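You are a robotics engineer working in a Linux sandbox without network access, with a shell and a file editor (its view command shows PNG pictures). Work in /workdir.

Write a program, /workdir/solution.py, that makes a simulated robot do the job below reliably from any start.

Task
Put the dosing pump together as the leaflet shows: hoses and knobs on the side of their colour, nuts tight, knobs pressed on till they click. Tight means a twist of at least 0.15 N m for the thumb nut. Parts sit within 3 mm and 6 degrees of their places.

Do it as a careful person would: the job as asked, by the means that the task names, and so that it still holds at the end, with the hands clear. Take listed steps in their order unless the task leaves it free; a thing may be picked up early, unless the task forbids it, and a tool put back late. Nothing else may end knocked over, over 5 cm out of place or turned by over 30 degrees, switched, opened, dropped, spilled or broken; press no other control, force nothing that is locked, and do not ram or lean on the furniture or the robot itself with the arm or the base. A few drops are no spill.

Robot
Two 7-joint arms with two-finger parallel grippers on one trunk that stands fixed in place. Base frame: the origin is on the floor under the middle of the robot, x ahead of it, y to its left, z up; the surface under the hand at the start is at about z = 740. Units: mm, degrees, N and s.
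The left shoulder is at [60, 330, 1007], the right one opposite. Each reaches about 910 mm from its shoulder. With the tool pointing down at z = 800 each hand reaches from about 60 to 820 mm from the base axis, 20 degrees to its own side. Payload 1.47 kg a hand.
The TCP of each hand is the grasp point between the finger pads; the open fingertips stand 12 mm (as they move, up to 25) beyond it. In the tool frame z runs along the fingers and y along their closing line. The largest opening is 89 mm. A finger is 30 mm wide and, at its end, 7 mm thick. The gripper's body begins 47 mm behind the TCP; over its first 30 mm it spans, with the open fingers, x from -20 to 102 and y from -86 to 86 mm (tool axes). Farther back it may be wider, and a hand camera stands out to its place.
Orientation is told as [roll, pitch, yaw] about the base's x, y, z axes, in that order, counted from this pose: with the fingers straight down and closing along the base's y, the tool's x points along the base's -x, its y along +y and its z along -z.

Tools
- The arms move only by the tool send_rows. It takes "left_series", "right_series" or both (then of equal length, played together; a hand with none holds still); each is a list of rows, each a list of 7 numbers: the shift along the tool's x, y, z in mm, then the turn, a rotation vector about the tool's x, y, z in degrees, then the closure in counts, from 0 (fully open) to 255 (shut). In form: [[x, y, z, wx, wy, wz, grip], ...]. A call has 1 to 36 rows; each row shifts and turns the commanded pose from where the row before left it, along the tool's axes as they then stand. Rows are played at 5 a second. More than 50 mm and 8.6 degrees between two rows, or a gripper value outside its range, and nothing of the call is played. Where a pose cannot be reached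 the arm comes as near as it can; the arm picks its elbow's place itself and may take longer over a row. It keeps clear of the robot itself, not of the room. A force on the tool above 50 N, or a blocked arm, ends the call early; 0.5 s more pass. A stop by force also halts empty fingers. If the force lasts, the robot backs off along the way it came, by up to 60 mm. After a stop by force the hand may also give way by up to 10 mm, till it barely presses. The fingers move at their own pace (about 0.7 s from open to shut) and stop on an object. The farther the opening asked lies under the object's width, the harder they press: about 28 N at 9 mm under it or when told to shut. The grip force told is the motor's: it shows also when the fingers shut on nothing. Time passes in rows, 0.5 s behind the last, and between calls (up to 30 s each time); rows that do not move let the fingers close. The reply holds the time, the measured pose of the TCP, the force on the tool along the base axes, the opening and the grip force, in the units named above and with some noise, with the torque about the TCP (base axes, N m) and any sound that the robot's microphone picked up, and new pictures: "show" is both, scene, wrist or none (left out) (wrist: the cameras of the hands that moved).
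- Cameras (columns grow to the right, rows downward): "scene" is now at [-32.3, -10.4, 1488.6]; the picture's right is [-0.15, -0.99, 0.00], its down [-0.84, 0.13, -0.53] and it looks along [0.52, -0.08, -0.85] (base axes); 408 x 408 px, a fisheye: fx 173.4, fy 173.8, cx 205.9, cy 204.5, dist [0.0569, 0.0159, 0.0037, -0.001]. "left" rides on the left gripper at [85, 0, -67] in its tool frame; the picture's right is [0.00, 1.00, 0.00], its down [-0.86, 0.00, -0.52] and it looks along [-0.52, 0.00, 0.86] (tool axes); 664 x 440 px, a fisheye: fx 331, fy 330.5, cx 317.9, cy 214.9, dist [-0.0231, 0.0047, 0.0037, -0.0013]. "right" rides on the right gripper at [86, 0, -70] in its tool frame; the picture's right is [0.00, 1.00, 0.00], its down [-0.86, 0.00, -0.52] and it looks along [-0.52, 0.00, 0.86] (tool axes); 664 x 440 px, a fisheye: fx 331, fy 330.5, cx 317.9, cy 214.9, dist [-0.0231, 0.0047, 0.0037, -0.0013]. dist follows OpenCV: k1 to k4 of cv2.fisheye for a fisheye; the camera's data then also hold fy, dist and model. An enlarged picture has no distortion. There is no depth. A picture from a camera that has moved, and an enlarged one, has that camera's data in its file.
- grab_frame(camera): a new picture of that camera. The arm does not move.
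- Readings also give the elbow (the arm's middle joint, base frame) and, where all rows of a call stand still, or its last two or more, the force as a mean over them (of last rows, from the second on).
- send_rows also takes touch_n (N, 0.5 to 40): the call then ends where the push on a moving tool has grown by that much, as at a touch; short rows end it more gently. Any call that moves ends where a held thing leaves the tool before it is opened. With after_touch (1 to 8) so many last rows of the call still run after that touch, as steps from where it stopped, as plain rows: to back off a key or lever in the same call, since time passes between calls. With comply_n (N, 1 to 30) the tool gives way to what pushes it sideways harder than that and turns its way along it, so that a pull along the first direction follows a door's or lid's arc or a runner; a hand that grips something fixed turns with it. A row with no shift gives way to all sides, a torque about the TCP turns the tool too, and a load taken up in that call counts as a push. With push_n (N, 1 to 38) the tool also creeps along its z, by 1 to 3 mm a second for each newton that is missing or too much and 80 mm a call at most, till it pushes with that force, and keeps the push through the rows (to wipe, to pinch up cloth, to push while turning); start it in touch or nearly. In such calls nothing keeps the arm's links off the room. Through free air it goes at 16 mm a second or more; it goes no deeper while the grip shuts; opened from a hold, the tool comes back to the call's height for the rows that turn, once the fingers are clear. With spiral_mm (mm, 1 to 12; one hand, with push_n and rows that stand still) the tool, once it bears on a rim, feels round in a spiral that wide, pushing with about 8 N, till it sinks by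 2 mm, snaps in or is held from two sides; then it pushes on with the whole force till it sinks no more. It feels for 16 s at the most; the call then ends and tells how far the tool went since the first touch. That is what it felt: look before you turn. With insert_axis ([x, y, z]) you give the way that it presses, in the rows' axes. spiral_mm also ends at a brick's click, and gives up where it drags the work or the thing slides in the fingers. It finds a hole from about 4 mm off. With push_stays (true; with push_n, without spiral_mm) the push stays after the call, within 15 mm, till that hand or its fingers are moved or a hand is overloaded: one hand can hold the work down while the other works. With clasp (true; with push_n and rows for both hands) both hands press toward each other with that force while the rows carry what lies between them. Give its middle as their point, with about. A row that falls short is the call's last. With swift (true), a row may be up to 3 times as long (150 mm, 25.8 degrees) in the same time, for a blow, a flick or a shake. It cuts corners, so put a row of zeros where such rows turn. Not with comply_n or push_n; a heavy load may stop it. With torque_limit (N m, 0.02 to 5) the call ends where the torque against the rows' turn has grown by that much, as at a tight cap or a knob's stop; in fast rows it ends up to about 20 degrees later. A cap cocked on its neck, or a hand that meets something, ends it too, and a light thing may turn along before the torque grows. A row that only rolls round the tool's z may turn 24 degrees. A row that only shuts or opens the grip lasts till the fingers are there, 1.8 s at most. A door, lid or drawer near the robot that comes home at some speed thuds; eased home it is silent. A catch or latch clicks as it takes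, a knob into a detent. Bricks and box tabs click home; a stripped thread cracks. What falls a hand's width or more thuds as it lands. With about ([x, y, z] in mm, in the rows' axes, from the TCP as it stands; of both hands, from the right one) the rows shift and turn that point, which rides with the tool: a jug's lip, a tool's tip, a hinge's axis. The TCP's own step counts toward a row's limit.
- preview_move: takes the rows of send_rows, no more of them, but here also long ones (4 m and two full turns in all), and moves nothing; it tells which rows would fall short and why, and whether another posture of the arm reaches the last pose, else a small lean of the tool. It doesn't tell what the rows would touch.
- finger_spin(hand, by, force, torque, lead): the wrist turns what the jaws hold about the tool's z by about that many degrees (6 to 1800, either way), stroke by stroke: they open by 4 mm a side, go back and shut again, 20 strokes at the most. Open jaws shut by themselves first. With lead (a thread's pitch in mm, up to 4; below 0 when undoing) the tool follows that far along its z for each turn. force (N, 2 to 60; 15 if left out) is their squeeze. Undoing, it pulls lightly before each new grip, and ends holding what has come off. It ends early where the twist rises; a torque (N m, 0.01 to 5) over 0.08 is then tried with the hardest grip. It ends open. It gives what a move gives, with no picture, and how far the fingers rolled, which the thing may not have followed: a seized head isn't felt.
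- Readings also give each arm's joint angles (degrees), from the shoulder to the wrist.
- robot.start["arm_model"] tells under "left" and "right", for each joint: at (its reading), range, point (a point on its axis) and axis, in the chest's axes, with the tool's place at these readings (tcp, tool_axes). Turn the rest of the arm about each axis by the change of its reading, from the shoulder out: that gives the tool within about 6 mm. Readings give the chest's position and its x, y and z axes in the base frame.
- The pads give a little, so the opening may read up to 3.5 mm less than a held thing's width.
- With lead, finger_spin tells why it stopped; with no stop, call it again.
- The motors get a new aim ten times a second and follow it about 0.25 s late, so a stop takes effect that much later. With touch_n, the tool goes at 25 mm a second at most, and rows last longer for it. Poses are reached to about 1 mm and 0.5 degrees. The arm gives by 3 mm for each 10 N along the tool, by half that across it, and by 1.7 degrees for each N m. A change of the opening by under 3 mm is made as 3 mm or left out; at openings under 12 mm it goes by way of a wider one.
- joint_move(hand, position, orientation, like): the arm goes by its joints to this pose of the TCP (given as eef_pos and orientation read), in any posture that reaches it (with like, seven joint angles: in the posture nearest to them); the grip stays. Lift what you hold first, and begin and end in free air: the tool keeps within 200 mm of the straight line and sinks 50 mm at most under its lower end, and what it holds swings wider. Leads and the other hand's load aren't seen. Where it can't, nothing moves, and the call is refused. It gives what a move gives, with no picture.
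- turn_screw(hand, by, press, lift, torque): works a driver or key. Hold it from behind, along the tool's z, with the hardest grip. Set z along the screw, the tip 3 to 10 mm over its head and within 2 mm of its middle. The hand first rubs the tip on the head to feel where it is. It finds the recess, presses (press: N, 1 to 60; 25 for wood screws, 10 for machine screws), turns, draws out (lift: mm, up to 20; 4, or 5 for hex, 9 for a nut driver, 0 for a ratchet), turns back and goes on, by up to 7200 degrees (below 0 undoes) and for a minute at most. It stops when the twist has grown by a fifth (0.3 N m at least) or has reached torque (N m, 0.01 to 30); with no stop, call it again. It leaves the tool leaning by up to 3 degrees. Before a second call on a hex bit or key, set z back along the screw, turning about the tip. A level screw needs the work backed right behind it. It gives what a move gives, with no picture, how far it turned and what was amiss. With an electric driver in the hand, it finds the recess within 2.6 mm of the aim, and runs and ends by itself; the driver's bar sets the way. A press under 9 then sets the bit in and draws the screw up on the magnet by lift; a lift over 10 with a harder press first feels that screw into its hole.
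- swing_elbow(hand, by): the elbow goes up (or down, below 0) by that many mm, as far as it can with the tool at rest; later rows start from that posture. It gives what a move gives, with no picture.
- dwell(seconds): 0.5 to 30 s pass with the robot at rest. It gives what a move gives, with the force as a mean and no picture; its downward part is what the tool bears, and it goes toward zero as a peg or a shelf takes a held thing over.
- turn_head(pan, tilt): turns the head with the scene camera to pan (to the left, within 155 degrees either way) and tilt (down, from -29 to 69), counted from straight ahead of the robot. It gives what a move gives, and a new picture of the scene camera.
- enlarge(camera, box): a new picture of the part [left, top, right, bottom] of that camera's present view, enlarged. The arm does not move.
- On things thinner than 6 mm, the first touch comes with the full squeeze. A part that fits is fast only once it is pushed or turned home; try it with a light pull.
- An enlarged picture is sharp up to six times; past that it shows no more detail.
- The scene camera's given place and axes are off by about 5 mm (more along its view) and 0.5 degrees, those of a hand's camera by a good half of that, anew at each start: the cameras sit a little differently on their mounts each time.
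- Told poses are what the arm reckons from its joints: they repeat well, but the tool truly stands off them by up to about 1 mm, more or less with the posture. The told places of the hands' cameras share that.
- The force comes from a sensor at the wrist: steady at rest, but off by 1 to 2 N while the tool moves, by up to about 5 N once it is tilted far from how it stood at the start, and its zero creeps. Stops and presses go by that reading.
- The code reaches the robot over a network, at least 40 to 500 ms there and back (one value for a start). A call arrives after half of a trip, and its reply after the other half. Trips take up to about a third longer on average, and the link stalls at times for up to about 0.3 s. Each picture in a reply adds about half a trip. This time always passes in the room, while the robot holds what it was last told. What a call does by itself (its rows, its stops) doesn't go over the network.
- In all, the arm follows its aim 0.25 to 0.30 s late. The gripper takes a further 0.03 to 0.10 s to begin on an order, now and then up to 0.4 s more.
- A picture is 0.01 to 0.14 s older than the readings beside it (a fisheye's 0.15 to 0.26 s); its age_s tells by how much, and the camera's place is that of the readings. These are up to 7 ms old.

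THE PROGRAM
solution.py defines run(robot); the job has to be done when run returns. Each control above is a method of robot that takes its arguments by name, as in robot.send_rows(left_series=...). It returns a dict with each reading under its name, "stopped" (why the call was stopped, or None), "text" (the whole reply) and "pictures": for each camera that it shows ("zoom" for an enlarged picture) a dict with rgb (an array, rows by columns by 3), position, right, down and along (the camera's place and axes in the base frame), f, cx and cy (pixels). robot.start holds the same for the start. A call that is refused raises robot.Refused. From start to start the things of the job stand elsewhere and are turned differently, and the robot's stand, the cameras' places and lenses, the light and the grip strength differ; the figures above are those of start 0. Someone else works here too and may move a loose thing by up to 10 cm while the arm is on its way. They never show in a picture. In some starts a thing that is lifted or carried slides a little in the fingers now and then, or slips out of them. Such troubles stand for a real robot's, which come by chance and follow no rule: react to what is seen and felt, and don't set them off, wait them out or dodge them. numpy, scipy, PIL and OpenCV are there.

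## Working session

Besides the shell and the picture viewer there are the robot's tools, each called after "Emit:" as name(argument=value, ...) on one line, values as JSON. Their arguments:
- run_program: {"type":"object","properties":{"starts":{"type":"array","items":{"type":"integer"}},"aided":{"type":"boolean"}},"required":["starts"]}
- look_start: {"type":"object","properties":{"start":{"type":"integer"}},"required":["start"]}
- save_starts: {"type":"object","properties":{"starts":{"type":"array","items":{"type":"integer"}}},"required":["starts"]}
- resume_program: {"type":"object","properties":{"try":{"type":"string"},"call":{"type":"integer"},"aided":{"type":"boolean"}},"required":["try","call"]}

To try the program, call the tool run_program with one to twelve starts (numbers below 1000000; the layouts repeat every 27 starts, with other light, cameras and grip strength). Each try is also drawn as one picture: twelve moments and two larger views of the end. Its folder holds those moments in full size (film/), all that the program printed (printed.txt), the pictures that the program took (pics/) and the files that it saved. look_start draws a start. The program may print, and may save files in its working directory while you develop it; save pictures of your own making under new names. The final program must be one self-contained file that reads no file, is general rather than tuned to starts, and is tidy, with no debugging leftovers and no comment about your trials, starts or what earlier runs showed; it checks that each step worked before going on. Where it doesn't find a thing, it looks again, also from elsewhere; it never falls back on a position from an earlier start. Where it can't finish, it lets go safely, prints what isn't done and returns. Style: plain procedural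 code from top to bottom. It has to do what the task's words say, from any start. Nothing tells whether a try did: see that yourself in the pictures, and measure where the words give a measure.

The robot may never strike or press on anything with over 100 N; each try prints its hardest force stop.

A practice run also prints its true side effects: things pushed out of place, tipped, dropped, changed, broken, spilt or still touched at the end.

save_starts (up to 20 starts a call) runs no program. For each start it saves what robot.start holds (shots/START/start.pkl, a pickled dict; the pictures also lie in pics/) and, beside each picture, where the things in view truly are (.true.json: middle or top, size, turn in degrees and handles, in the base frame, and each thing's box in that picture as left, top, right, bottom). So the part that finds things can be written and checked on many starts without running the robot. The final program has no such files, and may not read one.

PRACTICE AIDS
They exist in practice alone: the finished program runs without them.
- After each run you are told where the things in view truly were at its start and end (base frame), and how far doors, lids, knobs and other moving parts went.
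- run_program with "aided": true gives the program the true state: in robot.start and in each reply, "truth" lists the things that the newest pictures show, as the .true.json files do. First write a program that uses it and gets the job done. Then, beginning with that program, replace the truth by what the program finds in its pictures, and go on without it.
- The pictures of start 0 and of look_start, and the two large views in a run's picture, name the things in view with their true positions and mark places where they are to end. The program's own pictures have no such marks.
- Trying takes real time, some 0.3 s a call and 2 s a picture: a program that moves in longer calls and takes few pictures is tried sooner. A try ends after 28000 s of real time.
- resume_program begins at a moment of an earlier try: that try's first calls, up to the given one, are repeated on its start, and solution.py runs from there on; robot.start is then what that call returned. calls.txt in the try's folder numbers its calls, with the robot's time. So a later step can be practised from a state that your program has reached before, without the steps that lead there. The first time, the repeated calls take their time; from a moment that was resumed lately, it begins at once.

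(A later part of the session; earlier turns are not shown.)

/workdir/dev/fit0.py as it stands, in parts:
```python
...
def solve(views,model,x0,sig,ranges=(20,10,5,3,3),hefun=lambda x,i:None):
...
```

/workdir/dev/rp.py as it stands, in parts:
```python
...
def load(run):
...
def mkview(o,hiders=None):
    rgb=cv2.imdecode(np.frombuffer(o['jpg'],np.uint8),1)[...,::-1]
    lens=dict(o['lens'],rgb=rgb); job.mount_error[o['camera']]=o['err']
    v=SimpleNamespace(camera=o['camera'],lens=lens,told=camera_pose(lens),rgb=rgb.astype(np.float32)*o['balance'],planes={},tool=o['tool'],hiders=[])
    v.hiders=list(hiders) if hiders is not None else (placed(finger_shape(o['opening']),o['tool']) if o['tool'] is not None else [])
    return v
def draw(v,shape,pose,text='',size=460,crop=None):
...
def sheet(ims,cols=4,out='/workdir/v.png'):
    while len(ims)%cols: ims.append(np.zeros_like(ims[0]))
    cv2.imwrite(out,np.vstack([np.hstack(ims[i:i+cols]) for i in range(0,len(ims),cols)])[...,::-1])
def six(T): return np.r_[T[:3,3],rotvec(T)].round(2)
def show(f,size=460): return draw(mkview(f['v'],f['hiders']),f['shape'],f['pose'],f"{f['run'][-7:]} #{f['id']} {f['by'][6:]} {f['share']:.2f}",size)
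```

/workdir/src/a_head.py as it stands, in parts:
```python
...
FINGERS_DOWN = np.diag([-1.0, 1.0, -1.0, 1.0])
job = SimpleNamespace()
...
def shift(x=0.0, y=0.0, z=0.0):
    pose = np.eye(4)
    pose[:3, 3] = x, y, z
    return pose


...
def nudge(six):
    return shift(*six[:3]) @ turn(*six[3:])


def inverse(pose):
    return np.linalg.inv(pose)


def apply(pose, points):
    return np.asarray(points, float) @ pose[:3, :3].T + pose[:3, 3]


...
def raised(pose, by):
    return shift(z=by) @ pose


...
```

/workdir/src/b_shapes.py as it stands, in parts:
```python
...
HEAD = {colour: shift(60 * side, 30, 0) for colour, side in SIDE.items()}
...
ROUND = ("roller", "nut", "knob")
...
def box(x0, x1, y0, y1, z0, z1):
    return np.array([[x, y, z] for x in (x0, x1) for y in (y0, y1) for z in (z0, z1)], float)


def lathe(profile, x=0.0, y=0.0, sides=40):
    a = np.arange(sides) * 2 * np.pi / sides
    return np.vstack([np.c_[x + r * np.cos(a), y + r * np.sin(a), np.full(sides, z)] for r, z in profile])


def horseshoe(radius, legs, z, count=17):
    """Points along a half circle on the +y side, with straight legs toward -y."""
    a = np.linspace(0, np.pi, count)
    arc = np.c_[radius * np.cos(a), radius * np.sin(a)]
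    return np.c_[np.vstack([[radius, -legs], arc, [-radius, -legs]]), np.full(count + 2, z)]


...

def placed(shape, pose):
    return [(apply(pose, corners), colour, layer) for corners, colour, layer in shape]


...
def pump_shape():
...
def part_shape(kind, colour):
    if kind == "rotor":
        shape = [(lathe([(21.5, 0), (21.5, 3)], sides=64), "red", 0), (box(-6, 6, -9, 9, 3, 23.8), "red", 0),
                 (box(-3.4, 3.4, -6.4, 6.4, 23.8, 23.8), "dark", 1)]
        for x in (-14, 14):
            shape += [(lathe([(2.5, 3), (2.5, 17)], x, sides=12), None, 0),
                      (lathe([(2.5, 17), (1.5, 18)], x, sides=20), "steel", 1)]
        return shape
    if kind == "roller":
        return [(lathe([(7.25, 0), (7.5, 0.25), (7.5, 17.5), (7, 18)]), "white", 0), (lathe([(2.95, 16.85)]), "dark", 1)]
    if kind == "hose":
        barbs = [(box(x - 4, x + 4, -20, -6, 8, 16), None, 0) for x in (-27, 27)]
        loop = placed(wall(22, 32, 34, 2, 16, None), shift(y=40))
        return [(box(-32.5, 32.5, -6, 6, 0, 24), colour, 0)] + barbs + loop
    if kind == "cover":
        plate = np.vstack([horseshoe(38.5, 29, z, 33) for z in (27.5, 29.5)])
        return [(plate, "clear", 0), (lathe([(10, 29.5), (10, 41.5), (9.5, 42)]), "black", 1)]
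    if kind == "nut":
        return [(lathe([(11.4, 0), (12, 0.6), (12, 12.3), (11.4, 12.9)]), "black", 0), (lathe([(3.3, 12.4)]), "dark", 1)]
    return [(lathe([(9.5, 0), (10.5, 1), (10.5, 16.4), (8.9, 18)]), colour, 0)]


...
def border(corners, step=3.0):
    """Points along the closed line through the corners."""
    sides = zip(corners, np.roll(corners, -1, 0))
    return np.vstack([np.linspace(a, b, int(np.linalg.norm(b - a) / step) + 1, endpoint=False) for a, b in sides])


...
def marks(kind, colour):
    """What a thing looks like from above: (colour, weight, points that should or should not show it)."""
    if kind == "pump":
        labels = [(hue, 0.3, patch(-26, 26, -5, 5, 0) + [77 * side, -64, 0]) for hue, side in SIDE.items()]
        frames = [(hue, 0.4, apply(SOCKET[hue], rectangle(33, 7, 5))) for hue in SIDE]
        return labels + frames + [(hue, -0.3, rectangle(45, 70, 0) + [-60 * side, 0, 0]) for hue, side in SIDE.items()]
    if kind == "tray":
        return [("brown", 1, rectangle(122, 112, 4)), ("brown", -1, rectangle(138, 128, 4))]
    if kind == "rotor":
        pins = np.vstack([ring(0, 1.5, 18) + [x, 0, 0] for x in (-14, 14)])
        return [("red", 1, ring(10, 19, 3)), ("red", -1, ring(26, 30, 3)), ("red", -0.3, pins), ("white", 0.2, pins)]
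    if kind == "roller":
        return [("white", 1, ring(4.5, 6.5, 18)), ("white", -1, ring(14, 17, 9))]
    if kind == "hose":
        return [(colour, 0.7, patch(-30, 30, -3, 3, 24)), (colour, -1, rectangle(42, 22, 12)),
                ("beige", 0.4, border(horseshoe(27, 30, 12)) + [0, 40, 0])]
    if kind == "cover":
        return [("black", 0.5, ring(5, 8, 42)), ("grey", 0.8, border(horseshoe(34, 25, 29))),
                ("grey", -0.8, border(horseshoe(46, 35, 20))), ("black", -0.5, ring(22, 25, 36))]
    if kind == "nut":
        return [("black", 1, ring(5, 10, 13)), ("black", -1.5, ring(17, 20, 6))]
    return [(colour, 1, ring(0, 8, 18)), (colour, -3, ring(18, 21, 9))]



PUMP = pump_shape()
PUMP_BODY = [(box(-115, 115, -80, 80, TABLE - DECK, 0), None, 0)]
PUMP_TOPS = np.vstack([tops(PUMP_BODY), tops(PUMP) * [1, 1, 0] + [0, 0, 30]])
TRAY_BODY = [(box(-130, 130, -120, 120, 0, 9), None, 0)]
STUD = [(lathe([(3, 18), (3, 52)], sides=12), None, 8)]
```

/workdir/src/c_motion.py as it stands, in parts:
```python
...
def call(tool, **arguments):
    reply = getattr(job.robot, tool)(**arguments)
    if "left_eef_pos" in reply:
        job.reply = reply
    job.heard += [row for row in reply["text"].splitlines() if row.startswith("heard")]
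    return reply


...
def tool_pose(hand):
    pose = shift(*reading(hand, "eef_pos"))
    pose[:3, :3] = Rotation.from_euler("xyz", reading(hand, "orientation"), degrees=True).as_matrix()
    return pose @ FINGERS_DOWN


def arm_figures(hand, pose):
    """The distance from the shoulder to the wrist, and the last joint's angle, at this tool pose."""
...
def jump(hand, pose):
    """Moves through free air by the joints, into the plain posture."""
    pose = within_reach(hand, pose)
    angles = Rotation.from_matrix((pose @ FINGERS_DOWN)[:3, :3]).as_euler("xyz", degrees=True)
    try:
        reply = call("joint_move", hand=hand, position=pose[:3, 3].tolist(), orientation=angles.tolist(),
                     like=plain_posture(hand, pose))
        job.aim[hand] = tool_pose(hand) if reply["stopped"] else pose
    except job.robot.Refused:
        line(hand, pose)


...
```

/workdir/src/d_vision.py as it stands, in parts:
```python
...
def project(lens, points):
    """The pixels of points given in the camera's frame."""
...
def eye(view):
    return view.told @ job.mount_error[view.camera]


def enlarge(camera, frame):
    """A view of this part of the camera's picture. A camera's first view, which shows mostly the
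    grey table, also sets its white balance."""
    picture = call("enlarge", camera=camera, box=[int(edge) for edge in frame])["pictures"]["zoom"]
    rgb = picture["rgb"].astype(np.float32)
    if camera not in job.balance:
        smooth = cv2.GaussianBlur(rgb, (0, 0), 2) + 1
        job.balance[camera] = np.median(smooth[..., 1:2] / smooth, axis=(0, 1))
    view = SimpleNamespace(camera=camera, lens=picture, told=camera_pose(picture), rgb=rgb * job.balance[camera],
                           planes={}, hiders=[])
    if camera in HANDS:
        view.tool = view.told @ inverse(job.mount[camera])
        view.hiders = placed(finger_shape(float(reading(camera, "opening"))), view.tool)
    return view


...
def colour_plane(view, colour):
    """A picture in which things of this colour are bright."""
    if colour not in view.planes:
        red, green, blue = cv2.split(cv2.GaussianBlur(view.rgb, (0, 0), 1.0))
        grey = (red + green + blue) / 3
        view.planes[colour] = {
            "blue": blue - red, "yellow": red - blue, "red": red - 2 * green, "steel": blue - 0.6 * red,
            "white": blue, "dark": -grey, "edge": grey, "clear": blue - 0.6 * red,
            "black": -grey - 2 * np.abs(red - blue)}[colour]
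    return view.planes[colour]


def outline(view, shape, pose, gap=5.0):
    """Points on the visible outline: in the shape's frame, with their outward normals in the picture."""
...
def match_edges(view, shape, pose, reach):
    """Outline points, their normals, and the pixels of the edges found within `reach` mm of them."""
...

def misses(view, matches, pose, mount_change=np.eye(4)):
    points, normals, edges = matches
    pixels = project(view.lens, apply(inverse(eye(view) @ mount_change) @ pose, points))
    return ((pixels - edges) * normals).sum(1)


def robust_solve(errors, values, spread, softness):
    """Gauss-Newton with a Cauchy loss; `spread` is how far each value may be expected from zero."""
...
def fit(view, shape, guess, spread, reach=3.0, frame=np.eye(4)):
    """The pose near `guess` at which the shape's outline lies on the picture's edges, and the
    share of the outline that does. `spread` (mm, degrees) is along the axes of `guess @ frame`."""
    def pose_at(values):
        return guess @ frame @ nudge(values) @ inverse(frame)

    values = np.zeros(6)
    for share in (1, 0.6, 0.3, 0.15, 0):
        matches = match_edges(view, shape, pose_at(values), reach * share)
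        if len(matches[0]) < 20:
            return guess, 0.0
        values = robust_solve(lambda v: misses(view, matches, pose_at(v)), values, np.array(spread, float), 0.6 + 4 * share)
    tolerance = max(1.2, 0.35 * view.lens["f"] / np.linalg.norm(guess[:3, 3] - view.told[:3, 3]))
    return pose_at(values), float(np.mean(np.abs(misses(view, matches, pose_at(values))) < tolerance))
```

```bash
cd /workdir && python3 - <<'E'
s=open('src/d_vision.py').read()
s=s.replace('''"white": blue, "dark": -grey, "edge": grey, "clear": blue - 0.6 * red,
            "black"''','''"white": blue, "dark": -grey, "edge": grey, "clear": blue - 0.6 * red, "beige": green - 0.7 * blue,
            "black"''')
open('src/d_vision.py','w').write(s)
E
cat > dev/prof2.py <<'E'
exec(open('/workdir/dev/rp.py').read())
def tube(path,radius,colour):
    a=np.arange(12)*np.pi/6
    along=np.gradient(path,axis=0); across=np.cross(along,[0,0,1]); across/=np.linalg.norm(across,axis=1)[:,None]
    rims=path[:,None]+radius*(np.cos(a)[:,None]*across[:,None]+np.sin(a)[:,None]*[0,0,1])
    return [(np.vstack(pair),colour,0) for pair in zip(rims,rims[1:])]
def mk(p,c):
    x0,y1,y2,R,yc,r,z,bx,by,bz,ch=p
    path=np.vstack([[x0,6,z],[x0,y1,z],horseshoe(R,yc-y2,z)+[0,yc,0],[-x0,y1,z],[-x0,6,z]])
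    block=np.vstack([box(-bx,bx,-by,by,ch,bz-ch),box(-bx+ch,bx-ch,-by+ch,by-ch,0,bz)])
    barbs=[(box(x-4,x+4,-20,-6,z-4,z+4),None,0) for x in (-x0,x0)]
    return [(block,c,0)]+barbs+tube(path,r,'beige')
p=np.array([25,13,24,27,40,4.3,10,32.5,6,24,0.6])
if len(sys.argv)>2: p=np.array(eval(sys.argv[2]))
D=[]
for run in sorted(glob.glob('runs/015_start*')):
    V,F=load(run); n=0
    for f in F:
        if f['by']=='sight_loose' and f['kind']=='hose' and f['reach']<2 and f['share']>.6 and abs(f['pose'][2,3]-744)<.1 and n<2:
            v=mkview(f['v'],f['hiders']); v.E=f['v']['err']; D.append([v,f['pose'],f['colour']]); n+=1
D=D[:12]
def cost(p,reach=1.0,refit=False):
    R=[];S=[]
    for d in D:
        v,pose,c=d
        job.mount_error[v.camera]=v.E
        sh=mk(p,c); q,s=fit(v,sh,pose,[2,2,0,0,0,2],reach) if refit else (pose,0)
        d[1]=q
        m=misses(v,match_edges(v,sh,q,reach),q)*np.linalg.norm(pose[:3,3]-v.told[:3,3])/v.lens['f']
        R.append(np.mean(np.log1p((np.nan_to_num(m,nan=reach)/(.25*reach))**2))); S.append(s)
    return np.mean(R),np.array(S)
if sys.argv[1]=='fit':
  for step,reach in ((1,3),(0.5,2),(0.3,1.2),(0.15,1),(0.15,1),(0.1,.8)):
    c,S=cost(p,reach,reach<2)
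    for it in range(2):
        for i in range(len(p)):
            for d in (step,-step):
                q=p.copy(); q[i]+=d*(3 if i in(1,2) else 1)
                if q[i]<0: continue
                c2,_=cost(q,reach)
                if c2<c: p,c=q,c2; break
    print(p.round(2).tolist(),c,S.round(2),flush=True)
ims=[]
for v,pose,c in D[::2]:
    job.mount_error[v.camera]=v.E; ims.append(draw(v,mk(p,c),pose,size=640))
sheet(ims,3)
E
time python3 dev/prof2.py fit
```

```text
[27.0, 7.0, 21.0, 28.0, 38.0, 4.3, 8.0, 32.5, 6.0, 22.0, 0.6] 1.037425484517032 [0 0 0 0 0 0 0 0 0 0 0 0]
[26.5, 7.0, 19.5, 29.0, 37.0, 4.3, 7.0, 33.0, 6.0, 22.0, 0.6] 0.9002565170655004 [0 0 0 0 0 0 0 0 0 0 0 0]
[25.9, 8.8, 21.3, 29.0, 37.3, 4.3, 7.0, 32.7, 6.0, 22.3, 0.6] 1.0100037939729538 [0.45 0.51 0.46 0.49 0.48 0.49 0.49 0.56 0.52 0.5  0.45 0.54]
[25.9, 8.8, 21.75, 29.0, 37.6, 4.15, 7.0, 32.55, 6.15, 22.3, 0.6] 1.016727199052945 [0.6  0.63 0.62 0.63 0.61 0.61 0.62 0.56 0.66 0.63 0.59 0.6 ]
[25.75, 8.8, 21.75, 29.0, 37.6, 4.15, 6.85, 32.55, 6.15, 22.3, 0.6] 1.006633264371349 [0.62 0.64 0.66 0.63 0.67 0.67 0.67 0.58 0.65 0.66 0.62 0.6 ]
[25.85, 9.1, 22.05, 29.0, 37.8, 4.15, 6.85, 32.55, 6.15, 22.3, 0.6] 1.099779783109957 [0.62 0.65 0.65 0.63 0.65 0.68 0.67 0.57 0.66 0.65 0.62 0.6 ]
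real	0m43.688s
user	0m42.964s
sys	0m0.277s
```

View /workdir/v.png

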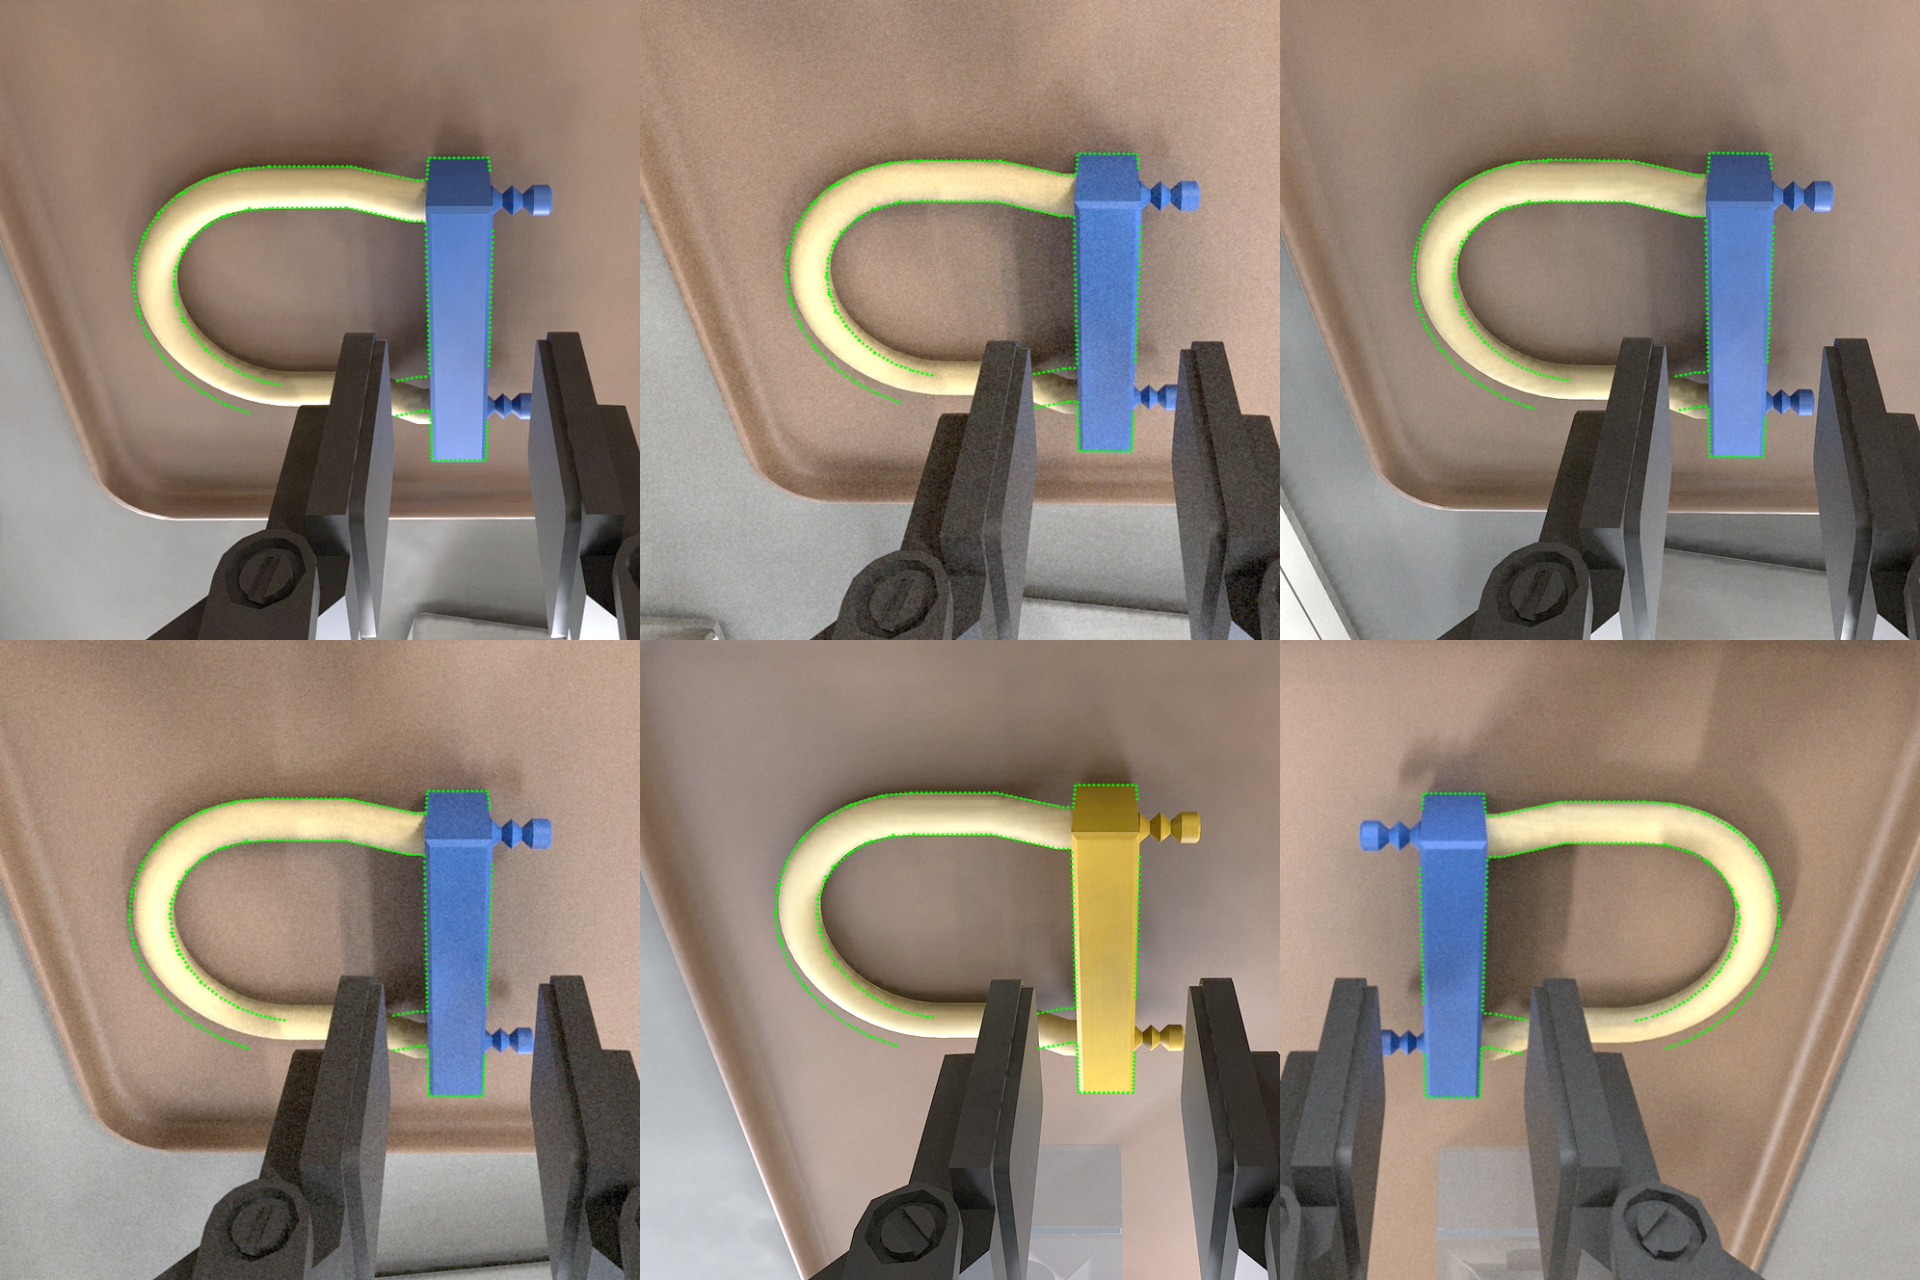

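```bash
cd /workdir && sed -i 's/x0,y1,y2,R,yc,r,z,bx,by,bz,ch=p/z0,y1,y2,R,yc,r,z,bx,by,bz,ch=p; x0=R/; s/path=np.vstack(\[\[x0,6,z\],\[x0,y1,z\],horseshoe(R,yc-y2,z)+\[0,yc,0\],\[-x0,y1,z\],\[-x0,6,z\]\])/path=np.vstack([[x0,6,z0],[x0,y1,z0],horseshoe(R,yc-y2,z)+[0,yc,0],[-x0,y1,z0],[-x0,6,z0]])/; s/z-4,z+4/z0-4,z0+4/; s/^p=np.array(\[25.*/p=np.array([11,9,22,27,39,4.1,5.5,32.5,6,22,0.6])/' dev/prof2.py && python3 dev/prof2.py fit
```

```text
/workdir/dev/prof2.py:4: RuntimeWarning: invalid value encountered in divide
  along=np.gradient(path,axis=0); across=np.cross(along,[0,0,1]); across/=np.linalg.norm(across,axis=1)[:,None]
Traceback (most recent call last):
  File "/workdir/dev/prof2.py", line 40, in <module>
    c2,_=cost(q,reach)
         ~~~~^^^^^^^^^
  File "/workdir/dev/prof2.py", line 29, in cost
    m=misses(v,match_edges(v,sh,q,reach),q)*np.linalg.norm(pose[:3,3]-v.told[:3,3])/v.lens['f']
               ~~~~~~~~~~~^^^^^^^^^^^^^^
  File "/workdir/src/d_vision.py", line 184, in match_edges
    for points, normals, colour in outline(view, shape, pose):
                                   ~~~~~~~^^^^^^^^^^^^^^^^^^^
  File "/workdir/src/d_vision.py", line 152, in outline
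    along = np.arange(gap / 2, ends[-1], gap)
ValueError: arange: cannot compute length
```

View /workdir/v.png

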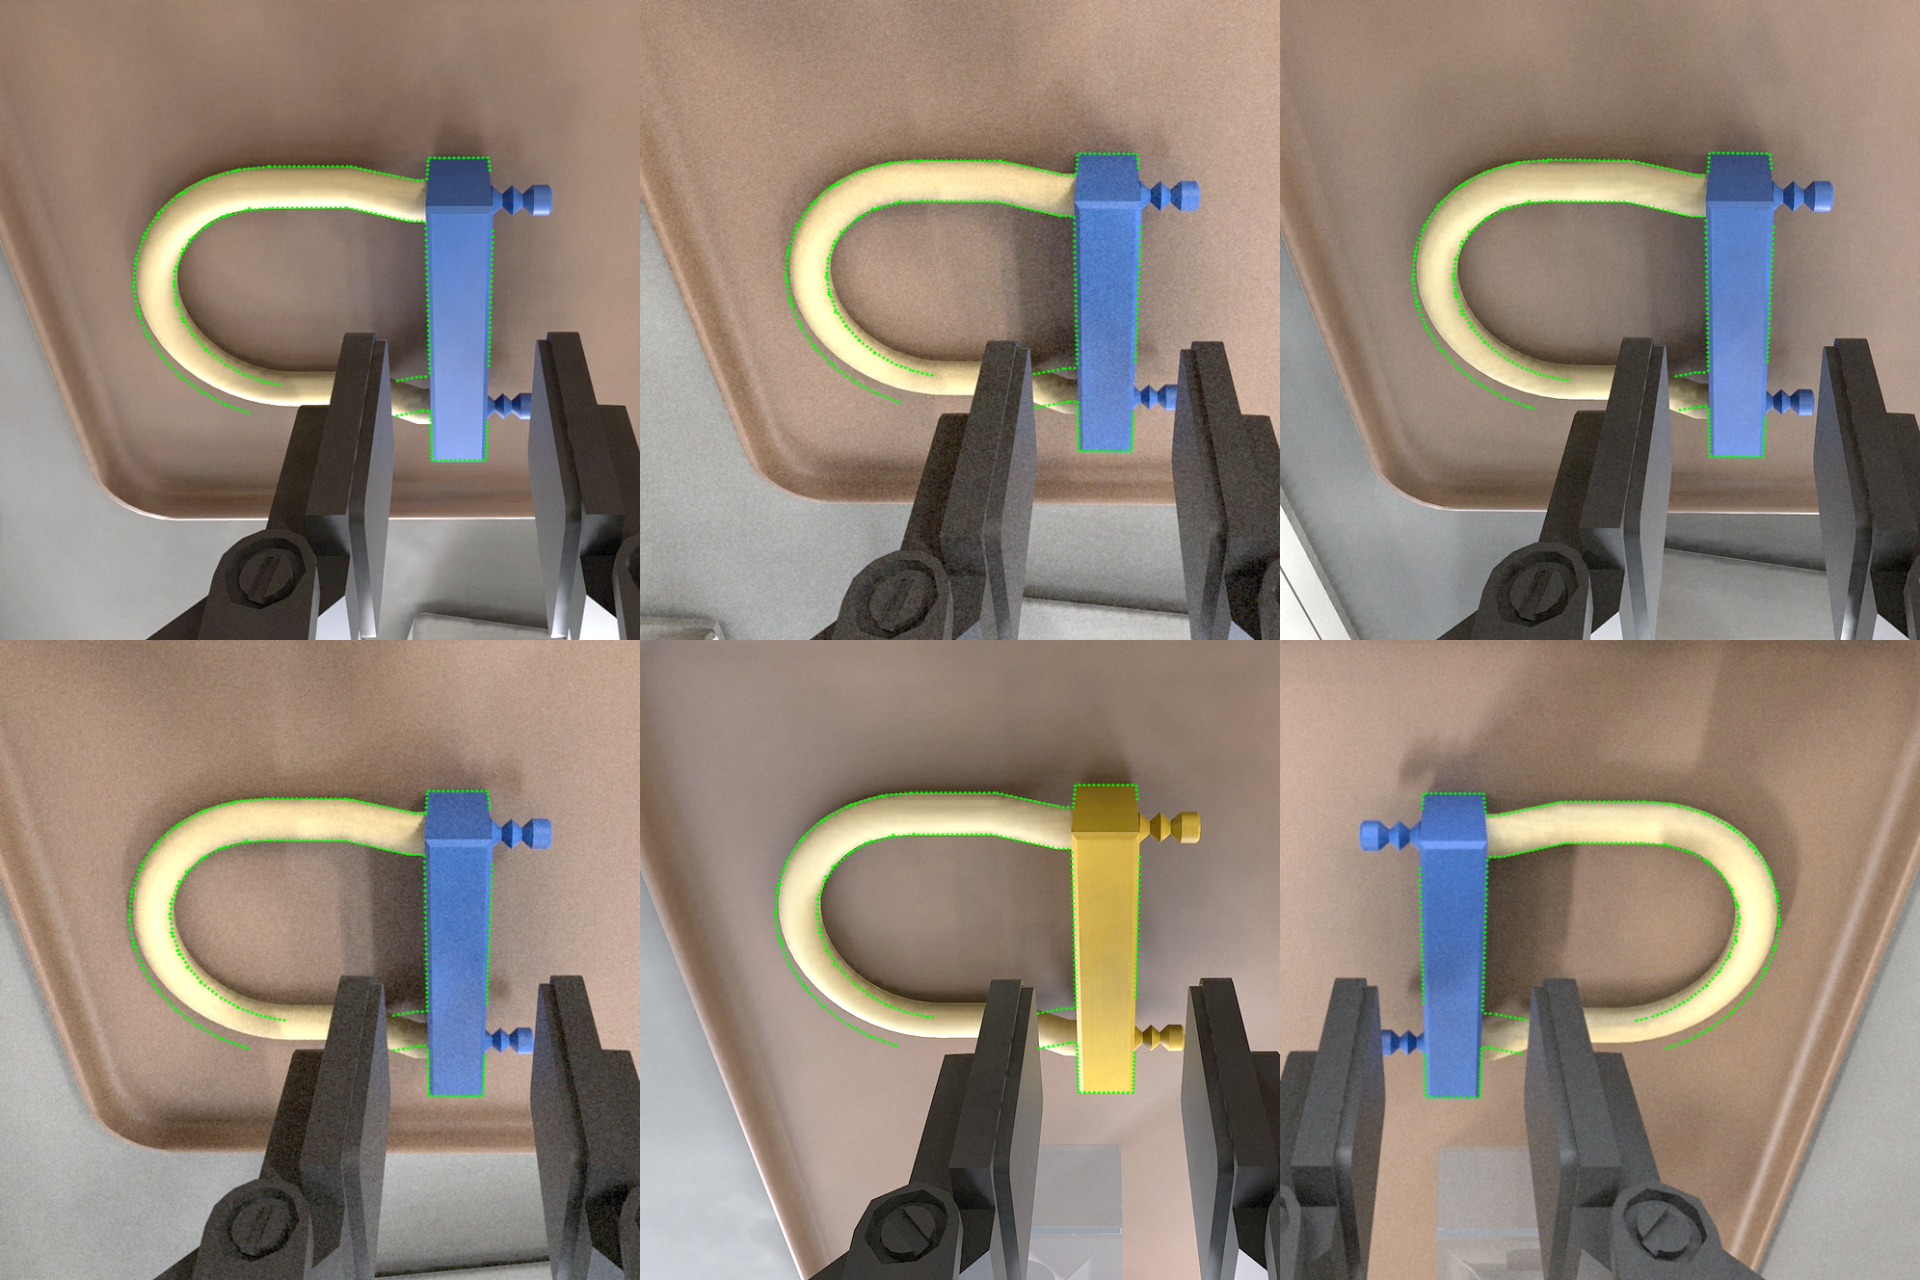

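```bash
cd /workdir && sed -i 's/if q\[i\]<0: continue/if q[i]<0 or q[1]<6.5: continue/; s/size=640/size=460/; s/D\[::2\]/D[::4]/' dev/prof2.py && python3 dev/prof2.py fit
```

```text
[10.0, 9.0, 22.0, 28.0, 39.0, 4.1, 3.5, 32.5, 6.0, 22.0, 0.6] 0.2576366924252464 [0 0 0 0 0 0 0 0 0 0 0 0]
[10.5, 9.0, 25.0, 28.0, 39.5, 4.1, 3.5, 33.0, 6.0, 22.0, 0.6] 0.38742701707226695 [0 0 0 0 0 0 0 0 0 0 0 0]
[10.2, 8.1, 25.9, 28.0, 39.5, 4.4, 3.2, 32.7, 6.0, 21.7, 0.3] 0.6093384389101703 [0.78 0.72 0.74 0.67 0.75 0.72 0.76 0.76 0.74 0.71 0.73 0.75]
[10.05, 8.1, 25.0, 27.85, 39.8, 4.25, 2.9, 32.7, 6.15, 21.7, 0.3] 0.49240893069901165 [0.76 0.77 0.71 0.76 0.73 0.77 0.71 0.76 0.78 0.74 0.75 0.76]
[9.75, 7.2, 24.55, 27.7, 40.1, 4.25, 2.75, 32.7, 6.15, 21.4, 0.0] 0.38667402900345604 [0.9  0.86 0.87 0.81 0.84 0.81 0.87 0.86 0.9  0.87 0.82 0.85]
[9.65, 6.9, 23.95, 27.6, 40.2, 4.25, 2.65, 32.7, 6.15, 21.3, 0.0] 0.3849140758729493 [0.94 0.91 0.91 0.87 0.91 0.89 0.91 0.84 0.95 0.9  0.94 0.92]
```

```bash
cd /workdir && cat > dev/prof3.py <<'E'
exec(open('/workdir/dev/prof2.py').read().split("p=np.array([11")[0])
from scipy.spatial import cKDTree
from scipy.optimize import least_squares
p=np.array([10.5, 8, 24, 27.5, 40, 4.2, 4.2, 32.5, 6, 22, 0.6])
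D=[]
for run in sorted(glob.glob('runs/015_start*')):
    V,F=load(run); n=0; ids=set()
    for f in F:
        if f['by']=='sight_loose' and f['kind']=='hose' and f['share']>.6 and abs(f['pose'][2,3]-744)<.1 and n<4:
            v=mkview(f['v'],f['hiders']); v.E=f['v']['err']; n+=1
            d=(inverse(f['pose'])@v.told)[:3,3]
            D.append([v,f['pose'],f['colour'],d])
# keep varied view directions
keep=[]
for d in D:
    if all(np.linalg.norm(d[3]-k[3])>12 for k in keep): keep.append(d)
D=keep[:12]; print([d[3].round().tolist() for d in D])
def pts(v,sh,pose):
    o=outline(v,sh,pose,2.5); P=np.vstack([x[0] for x in o]); N=np.vstack([x[1] for x in o])
    return project(v.lens,apply(inverse(eye(v))@pose,P)),N
for it,reach in enumerate((2.5,1.5,1,1,.8)):
    J=[];R=[]
    for k,d in enumerate(D):
        v,pose,c,_=d; job.mount_error[v.camera]=v.E
        pose,s=fit(v,mk(p,c),pose,[2,2,0,0,0,2],reach); d[1]=pose; print(round(s,2),end=' ')
        P,N,Ed=match_edges(v,mk(p,c),pose,reach); ok=np.isfinite(Ed[:,0]); N,Ed=N[ok],Ed[ok]
        sc=np.linalg.norm(pose[:3,3]-v.told[:3,3])/v.lens['f']
        def res(q,T):
            X,M=pts(v,mk(q,c),T); dd,i=cKDTree(np.c_[X,M*10]).query(np.c_[Ed,N*10]); return ((X[i]-Ed)*M[i]).sum(1)*sc,dd
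        r0,dd=res(p,pose); Jk=np.zeros((len(r0),len(p)+3*len(D)))
        for i in range(len(p)):
            h=.2*np.eye(len(p))[i]; Jk[:,i]=(res(p+h,pose)[0]-res(p-h,pose)[0])/.4
        for j,i in enumerate((0,1,5)):
            h=.2*np.eye(6)[i]; Jk[:,len(p)+3*k+j]=(res(p,pose@nudge(h))[0]-res(p,pose@nudge(-h))[0])/.4
        w=1/np.sqrt(1+(r0/(.25*reach))**2)*(np.abs(Jk).max(1)<2.5); J.append(Jk*w[:,None]); R.append(r0*w)
    J=np.vstack(J);R=np.concatenate(R)
    p=p-np.linalg.solve(J.T@J+np.eye(J.shape[1])*.5,J.T@R)[:len(p)]; p[1]=max(p[1],6.8); p[-1]=max(p[-1],.25)
    print('\n',p.round(2).tolist(),R.std().round(3),flush=True)
ims=[]
for v,pose,c,_ in D[:8]:
    job.mount_error[v.camera]=v.E; ims.append(draw(v,mk(p,c),pose,size=400))
sheet(ims,4)
E
time python3 dev/prof3.py
```

```text
[[85.0, -1.0, 262.0], [88.0, -0.0, 134.0], [-87.0, -6.0, 261.0], [-87.0, 0.0, 132.0], [-61.0, -8.0, 282.0], [-59.0, 1.0, 156.0], [68.0, -19.0, 272.0], [73.0, -1.0, 145.0], [59.0, -0.0, 283.0], [55.0, -1.0, 158.0]]
0.71 0.75 0.6 0.69 0.62 0.79 0.61 0.79 0.57 0.73 
 [10.53, 8.06, 23.69, 27.08, 39.96, 4.22, 4.16, 31.95, 6.04, 23.39, 0.46] 0.284
0.98 0.94 0.98 0.98 0.99 0.98 0.99 0.98 0.98 0.97 
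 [10.59, 8.09, 23.4, 27.02, 39.96, 4.23, 4.28, 31.96, 6.04, 23.83, 0.78] 0.09
0.98 0.94 0.98 0.99 0.98 0.98 0.99 0.98 0.99 0.98 
 [10.55, 8.33, 23.15, 27.01, 39.97, 4.22, 4.3, 31.97, 6.04, 23.95, 0.91] 0.074
0.99 0.94 0.98 0.98 0.99 0.98 0.99 0.98 0.99 0.98 
 [10.52, 8.52, 22.83, 27.01, 39.97, 4.23, 4.31, 31.98, 6.04, 23.99, 0.96] 0.073
0.98 0.94 0.98 0.99 0.99 0.98 0.99 0.98 0.99 0.98 
 [10.51, 8.65, 22.63, 27.01, 39.97, 4.22, 4.32, 31.99, 6.04, 24.02, 1.0] 0.066
real	0m22.645s
user	0m22.971s
sys	0m0.217s
```

```bash
cd /workdir && python3 - <<'E'
s=open('src/b_shapes.py').read()
s=s.replace('''def placed(shape, pose):''','''def tube(path, radius, colour):
    a = np.arange(12)[:, None] * np.pi / 6
    across = np.cross(np.gradient(path, axis=0), [0, 0, 1])
    across /= np.linalg.norm(across, axis=1)[:, None]
    rims = path[:, None] + radius * (np.cos(a) * across[:, None] + np.sin(a) * [0, 0, 1])
    return [(np.vstack(pair), colour, 0) for pair in zip(rims, rims[1:])]


def placed(shape, pose):''')
a=s.index('        barbs = [(box(x - 4'); b=s.index('    if kind == "cover":\n        plate')
s=s[:a]+'''        block = np.vstack([box(-32, 32, -6, 6, 1, 23), box(-31, 31, -5, 5, 0, 24)])
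        barbs = [(box(x - 4, x + 4, -20, -6, 6.5, 14.5), None, 0) for x in (-27, 27)]
        end = np.array([[27, 6, 10.5], [27, 8.7, 10.5]])
        path = np.vstack([end, horseshoe(27, 17.4, 4.3) + [0, 40, 0], end[::-1] * [-1, 1, 1]])
        return [(block, colour, 0)] + barbs + tube(path, 4.2, "beige")
'''+s[b:]
s=s.replace('("beige", 0.4, border(horseshoe(27, 30, 12)) + [0, 40, 0])','("beige", 0.4, border(horseshoe(27, 30, 6)) + [0, 40, 0])')
s=s.replace('''


PUMP = pump_shape()''','''

PUMP = pump_shape()''')
s=s.replace('STUD = [(lathe([(3, 18), (3, 52)], sides=12), None, 8)]','STUDS = [(apply(head, lathe([(3, 18), (3, 52)], sides=12)), None, 8) for head in HEAD.values()]')
open('src/b_shapes.py','w').write(s)

s=open('src/d_vision.py').read()
a=s.index('    def pose_at(values):\n        return guess @ frame')
s=s[:a]+'''    def pose_at(values):
        return guess @ frame @ nudge(values[:6]) @ inverse(frame)

    # The seventh value lets blur and light make the thing look a little larger or smaller.
    values, spread = np.zeros(7), np.array([*spread, 0.12])
    scale = view.lens["f"] / np.linalg.norm(guess[:3, 3] - view.told[:3, 3])
    for share in (1, 0.6, 0.3, 0.15, 0):
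        matches = match_edges(view, shape, pose_at(values), reach * share)
        if len(matches[0]) < 20:
            return guess, 0.0
        noise = 0.1 * scale * np.sqrt(len(matches[0]) / 30)
        values = robust_solve(lambda v: (misses(view, matches, pose_at(v)) + v[6] * scale) / noise,
                              values, spread, (0.6 + 4 * share) / noise)
    return pose_at(values), float(np.mean(np.abs(misses(view, matches, pose_at(values))) < max(1.2, 0.35 * scale)))
'''
s=s.replace('''def misses(view, matches, pose, mount_change=np.eye(4)):
    points, normals, edges = matches
    pixels = project(view.lens, apply(inverse(eye(view) @ mount_change) @ pose, points))''','''def misses(view, matches, pose):
    points, normals, edges = matches
    pixels = project(view.lens, apply(inverse(eye(view)) @ pose, points))''')
s=s.replace('''        view.tool = view.told @ inverse(job.mount[camera])
''','''        # The arm's reading of the tool strays with the posture from the place that its camera tells.
        view.tool = view.told @ inverse(job.mount[camera])
        stray = inverse(tool_pose(camera)) @ view.tool
        job.drift[camera], job.aim[camera] = job.drift[camera] @ stray, job.aim[camera] @ stray
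''')
open('src/d_vision.py','w').write(s)

s=open('src/c_motion.py').read()
s=s.replace("    return pose @ FINGERS_DOWN\n\n\ndef arm_figures","    return pose @ FINGERS_DOWN @ job.drift[hand]\n\n\ndef arm_figures")
s=s.replace('''    angles = Rotation.from_matrix((pose @ FINGERS_DOWN)[:3, :3]).as_euler("xyz", degrees=True)
    try:
        reply = call("joint_move", hand=hand, position=pose[:3, 3].tolist(), orientation=angles.tolist(),''','''    told = pose @ inverse(job.drift[hand]) @ FINGERS_DOWN
    angles = Rotation.from_matrix(told[:3, :3]).as_euler("xyz", degrees=True)
    try:
        reply = call("joint_move", hand=hand, position=told[:3, 3].tolist(), orientation=angles.tolist(),''')
open('src/c_motion.py','w').write(s)
E
cat > dev/r4.py <<'E'
exec(open('/workdir/dev/rp.py').read())
from collections import defaultdict
R=defaultdict(list); part=int(sys.argv[1])
for run in sorted(glob.glob('runs/015_start*'))[part::2]:
    V,F=load(run); last=None
    for f in F:
        if f['by']=='sight_loose': last=f
        if f['by']=='sight_held' and last is not None:
            o=f['v']; v=mkview(o); v.hiders+=placed(STUDS,o['pump']); sh=part_shape(f['kind'],f['colour'])
            lv=mkview(last['v']); lp,ls=fit(lv,sh,last['pose'],[1.5,1.5,0,0,0,0 if f['kind'] in ROUND else 4],1.5)
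            hold=inverse(raised(last['v']['tool'],-30))@lp; hold[1,3]=o['held'][2][1,3]; last=None
            job.mount_error[o['camera']]=o['err']
            pads=inverse(hold)@shift(z=18); spread=[.5,.5,3,0,1.5,2 if f['kind']=='cover' else 0]
            fits=[fit(v,sh,v.tool@shift(z=s)@hold,spread,1.5,pads) for s in (0,3,6,-3)]
            b=max(range(4),key=lambda i:fits[i][1]+.05*(i==0)); p,s=fits[b]
            d=six(inverse(v.tool@hold@pads)@p@pads)
            others=[q[1] for q in fits if np.linalg.norm((q[0]-p)[:3,3])>1.2]
            R[f['kind']].append(f"{run[-2:]}#{f['id']} {d[0]:.1f},{d[1]:.1f},{d[2]:.1f} t{d[4]:.1f}"+(f" y{d[5]:.1f}" if d[5] else "")+f" {s:.2f}/{max(others,default=0):.2f}")
for k in R: print(k,' | '.join(R[k]))
E
python3 dev/r4.py 0 > /tmp/a.txt & python3 dev/r4.py 1 > /tmp/b.txt; wait; cat /tmp/a.txt /tmp/b.txt | sort
```

```text
cover 56#263 0.6,-0.6,1.6 t-1.7 y-0.1 0.54/0.51 | 56#288 1.5,0.7,-0.3 t-1.0 y2.9 0.58/0.61 | 61#310 -0.1,0.8,1.2 t-0.4 y2.4 0.66/0.45 | 61#336 0.1,0.2,2.0 t1.2 y0.1 0.77/0.65 | 66#294 1.7,-0.1,-0.9 t-3.8 y0.8 0.83/0.68 | 66#319 1.1,-0.5,0.1 t-1.3 y2.3 0.62/0.56 | 79#271 1.3,-0.1,-0.8 t-0.9 y2.6 0.57/0.40 | 79#296 1.0,-0.1,-0.7 t-2.9 y1.4 0.72/0.69
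cover 57#255 -1.7,0.4,3.1 t0.2 y0.3 0.53/0.47 | 57#281 0.9,-0.1,0.8 t-1.3 y-0.4 0.56/0.58 | 62#268 0.3,-0.4,-0.4 t1.4 y0.3 0.84/0.61 | 62#293 0.6,1.1,-0.2 t1.2 y0.5 0.73/0.55 | 69#281 1.0,-0.2,0.5 t-0.7 y0.6 0.64/0.57 | 69#306 -0.3,-0.4,0.3 t-0.2 y-0.2 0.64/0.57
hose 55#244 1.4,-0.2,0.4 t-0.2 0.78/0.55 | 55#270 -0.3,-0.1,1.2 t-0.2 0.76/0.57 | 55#294 0.5,0.1,-1.3 t-3.1 0.30/0.35 | 55#334 -2.3,1.0,6.1 t1.0 0.63/0.29 | 55#374 -1.6,0.6,1.3 t1.4 0.42/0.30 | 55#426 -1.0,-0.6,-4.3 t1.1 0.34/0.14 | 55#450 -1.9,0.1,2.2 t2.8 0.47/0.36 | 55#490 -2.0,0.2,6.3 t6.8 0.71/0.49 | 55#530 1.2,-0.2,1.1 t-4.4 0.30/0.29 | 55#570 0.0,0.5,6.7 t2.9 0.33/0.27 | 55#610 -2.1,0.4,8.1 t-0.1 0.58/0.27 | 57#205 0.3,-0.4,7.8 t-0.9 0.73/0.26 | 57#230 0.4,0.3,0.5 t0.5 0.71/0.58 | 62#217 -0.3,0.8,0.2 t-0.3 0.77/0.09 | 62#243 0.4,-0.3,0.3 t-0.3 0.80/0.62 | 69#205 -2.0,-0.1,-1.0 t-0.1 0.79/0.22 | 69#231 1.2,-1.1,1.3 t4.4 0.22/0.14 | 69#257 -1.2,0.6,-5.0 t0.2 0.71/0.21
hose 56#213 -0.1,0.6,-0.0 t-0.1 0.75/0.58 | 56#239 -0.3,-1.2,0.9 t-0.1 0.79/0.00 | 61#261 -0.1,-0.2,4.8 t-0.4 0.81/0.62 | 61#286 1.7,0.7,0.3 t0.1 0.77/0.53 | 66#245 0.2,-0.2,1.8 t0.2 0.76/0.49 | 66#270 0.2,-0.1,0.5 t0.1 0.82/0.00 | 79#221 -0.7,-0.1,0.1 t-0.3 0.93/0.00 | 79#246 -0.2,-0.2,0.5 t0.0 0.76/0.59
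knob 56#383 -0.1,-1.0,-0.2 t-0.3 0.79/0.16 | 56#413 -0.1,0.8,-0.3 t-0.5 0.88/0.33 | 61#431 -0.1,0.7,-0.4 t-0.6 0.86/0.13 | 61#461 0.4,0.0,1.2 t-0.6 0.93/0.24 | 66#414 0.1,-0.0,0.6 t-0.4 0.90/0.10 | 66#444 0.0,-0.2,0.2 t-0.5 0.95/0.15 | 79#391 -0.1,-0.1,0.1 t-0.6 0.57/0.12 | 79#421 0.2,-0.1,1.1 t-0.5 0.88/0.21
knob 57#376 0.1,0.7,-0.0 t-0.5 0.87/0.06 | 57#406 -0.1,-0.3,0.2 t-0.5 0.92/0.10 | 62#388 0.0,-0.4,0.1 t-0.3 0.99/0.14 | 62#417 0.1,1.1,-0.4 t-0.4 0.94/0.31 | 69#411 -0.4,0.0,-1.3 t-1.1 0.82/0.15 | 69#441 -0.2,-0.2,-0.7 t-0.8 0.85/0.08
nut 56#312 -0.1,0.8,0.4 t0.0 0.93/0.41 | 56#348 -0.3,-0.9,0.2 t-0.5 0.81/0.39 | 61#360 -0.2,0.0,-0.4 t-0.0 0.92/0.45 | 61#396 -0.0,0.7,-0.1 t-0.0 0.85/0.36 | 66#343 -0.3,-0.2,0.5 t0.1 0.96/0.39 | 66#379 -0.0,-0.0,0.6 t0.1 0.89/0.33 | 79#320 -0.1,-0.1,-0.2 t0.2 0.88/0.36 | 79#356 -0.2,-0.1,0.2 t-0.1 0.88/0.28
nut 57#305 -0.2,-0.3,0.1 t0.1 0.94/0.27 | 57#341 -0.7,0.6,0.3 t-0.4 0.85/0.62 | 62#317 0.2,1.1,0.4 t-0.2 0.84/0.29 | 62#353 0.1,-0.4,0.3 t0.0 0.90/0.24 | 69#330 -0.1,-0.2,-0.3 t-0.1 0.90/0.35 | 69#376 0.2,-0.0,0.8 t-0.0 0.91/0.23
roller 55#105 -0.1,0.3,-0.8 t-0.6 0.69/0.28 | 55#131 0.0,0.1,-0.1 t-0.3 0.61/0.37 | 55#156 0.2,-0.1,-0.1 t-0.6 0.73/0.31 | 55#180 0.1,0.0,0.7 t0.4 0.64/0.44 | 55#220 -0.0,-0.1,0.1 t-0.2 0.64/0.34 | 57#105 -0.2,0.7,0.3 t0.2 0.87/0.37 | 57#129 -0.1,0.7,-0.0 t0.1 0.90/0.21 | 57#156 0.1,-0.3,0.0 t0.0 0.77/0.39 | 57#180 -0.1,-0.2,0.2 t0.4 0.96/0.36 | 62#120 -0.2,-0.4,-0.3 t-0.1 0.94/0.26 | 62#144 0.0,-0.5,0.4 t0.5 0.85/0.39 | 62#168 0.1,-0.4,0.9 t0.2 0.99/0.40 | 62#193 0.3,1.0,-0.3 t-0.2 0.62/0.32 | 69#105 0.1,-0.2,0.4 t0.6 0.93/0.38 | 69#129 0.2,-0.1,-0.5 t-0.3 0.65/0.37 | 69#156 0.1,-0.1,0.6 t0.2 0.67/0.20 | 69#181 -0.2,-0.0,-0.8 t-0.8 0.71/0.35
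roller 56#115 0.0,-0.9,-0.3 t0.1 0.50/0.30 | 56#139 0.1,-0.9,0.9 t0.1 0.53/0.25 | 56#164 -0.2,0.7,0.3 t0.2 0.82/0.37 | 56#189 -0.1,0.7,0.3 t-0.3 0.66/0.44 | 61#122 -0.1,0.7,0.8 t0.3 0.96/0.33 | 61#147 -0.1,0.6,1.1 t0.9 0.64/0.29 | 61#187 0.1,0.8,-0.5 t-0.7 0.60/0.35 | 61#213 -0.2,0.0,0.8 t0.2 0.96/0.39 | 61#237 -0.1,0.0,0.0 t0.5 0.82/0.42 | 66#147 0.4,-0.0,-0.6 t-0.7 0.61/0.43 | 66#171 -0.1,-0.1,-0.4 t0.6 0.89/0.31 | 66#196 0.1,-0.1,0.7 t0.8 0.95/0.29 | 66#221 -0.1,-0.2,0.4 t0.5 0.84/0.37 | 79#122 0.1,-0.0,0.3 t0.2 0.79/0.30 | 79#147 0.1,0.0,0.8 t1.0 0.83/0.26 | 79#173 -0.2,-0.1,0.4 t0.3 0.87/0.31 | 79#197 0.0,-0.1,0.4 t-0.0 0.77/0.51
rotor 55#56 -0.3,-0.1,4.5 t-0.1 0.76/0.25 | 55#81 -0.6,0.2,0.3 t-0.5 0.75/0.48 | 57#56 -0.1,-0.4,-0.3 t-0.1 0.88/0.55 | 57#81 0.1,0.6,0.5 t-0.2 0.80/0.40 | 62#72 0.2,-0.5,0.5 t-0.1 0.87/0.48 | 62#96 -0.0,-0.4,-0.0 t-0.2 0.92/0.40 | 69#56 0.1,-0.0,0.2 t-0.2 0.85/0.44 | 69#81 0.2,-0.2,0.3 t-0.1 0.79/0.44
rotor 56#66 0.5,0.7,0.5 t-0.1 0.78/0.46 | 56#91 -0.9,-1.1,-0.2 t-1.0 0.75/0.44 | 61#72 0.1,-0.0,5.6 t0.0 0.86/0.32 | 61#97 0.3,0.7,0.0 t0.1 0.75/0.47 | 66#98 0.1,-0.2,-0.1 t-0.3 0.94/0.38 | 66#123 0.0,0.0,-0.4 t-0.1 0.81/0.45 | 79#72 0.4,-0.2,0.9 t0.0 0.88/0.29 | 79#98 0.1,-0.1,-0.2 t-0.0 0.83/0.43
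```

```bash
cd /workdir && cat > dev/r5.py <<'E'
exec(open('/workdir/dev/rp.py').read())
ims=[]
for spec in sys.argv[2:]:
    run,ids=spec.split(':'); V,F=load('runs/'+run)
    for i in ids.split(','):
        plain=i.endswith('p'); i=int(i.rstrip('p'))
        fs=[f for f in F if f['id']==i]
        if plain or not fs: ims.append(draw(mkview(V[i]),None,None,f'{run[-7:]} #{i}',int(sys.argv[1])))
        else: ims.append(show(max(fs,key=lambda f:f['share']),int(sys.argv[1])))
sheet(ims,min(len(ims),1920//int(sys.argv[1])))
E
grep -A4 "install cover" runs/015_start66/log.txt | grep loose | cut -c1-40; python3 dev/r5.py 640 015_start66:294p,319p,287p 015_start56:288p 015_start69:231,205
```

```text
[474|284] loose cover 5 [-0.63 -0.19  0.
[478|287] loose cover 1.5 [-0.32  0.04  
[511|309] loose cover 5 [ 0.64 -0.01  0.
[514|312] loose cover 1.5 [-0.33  0.11  
```

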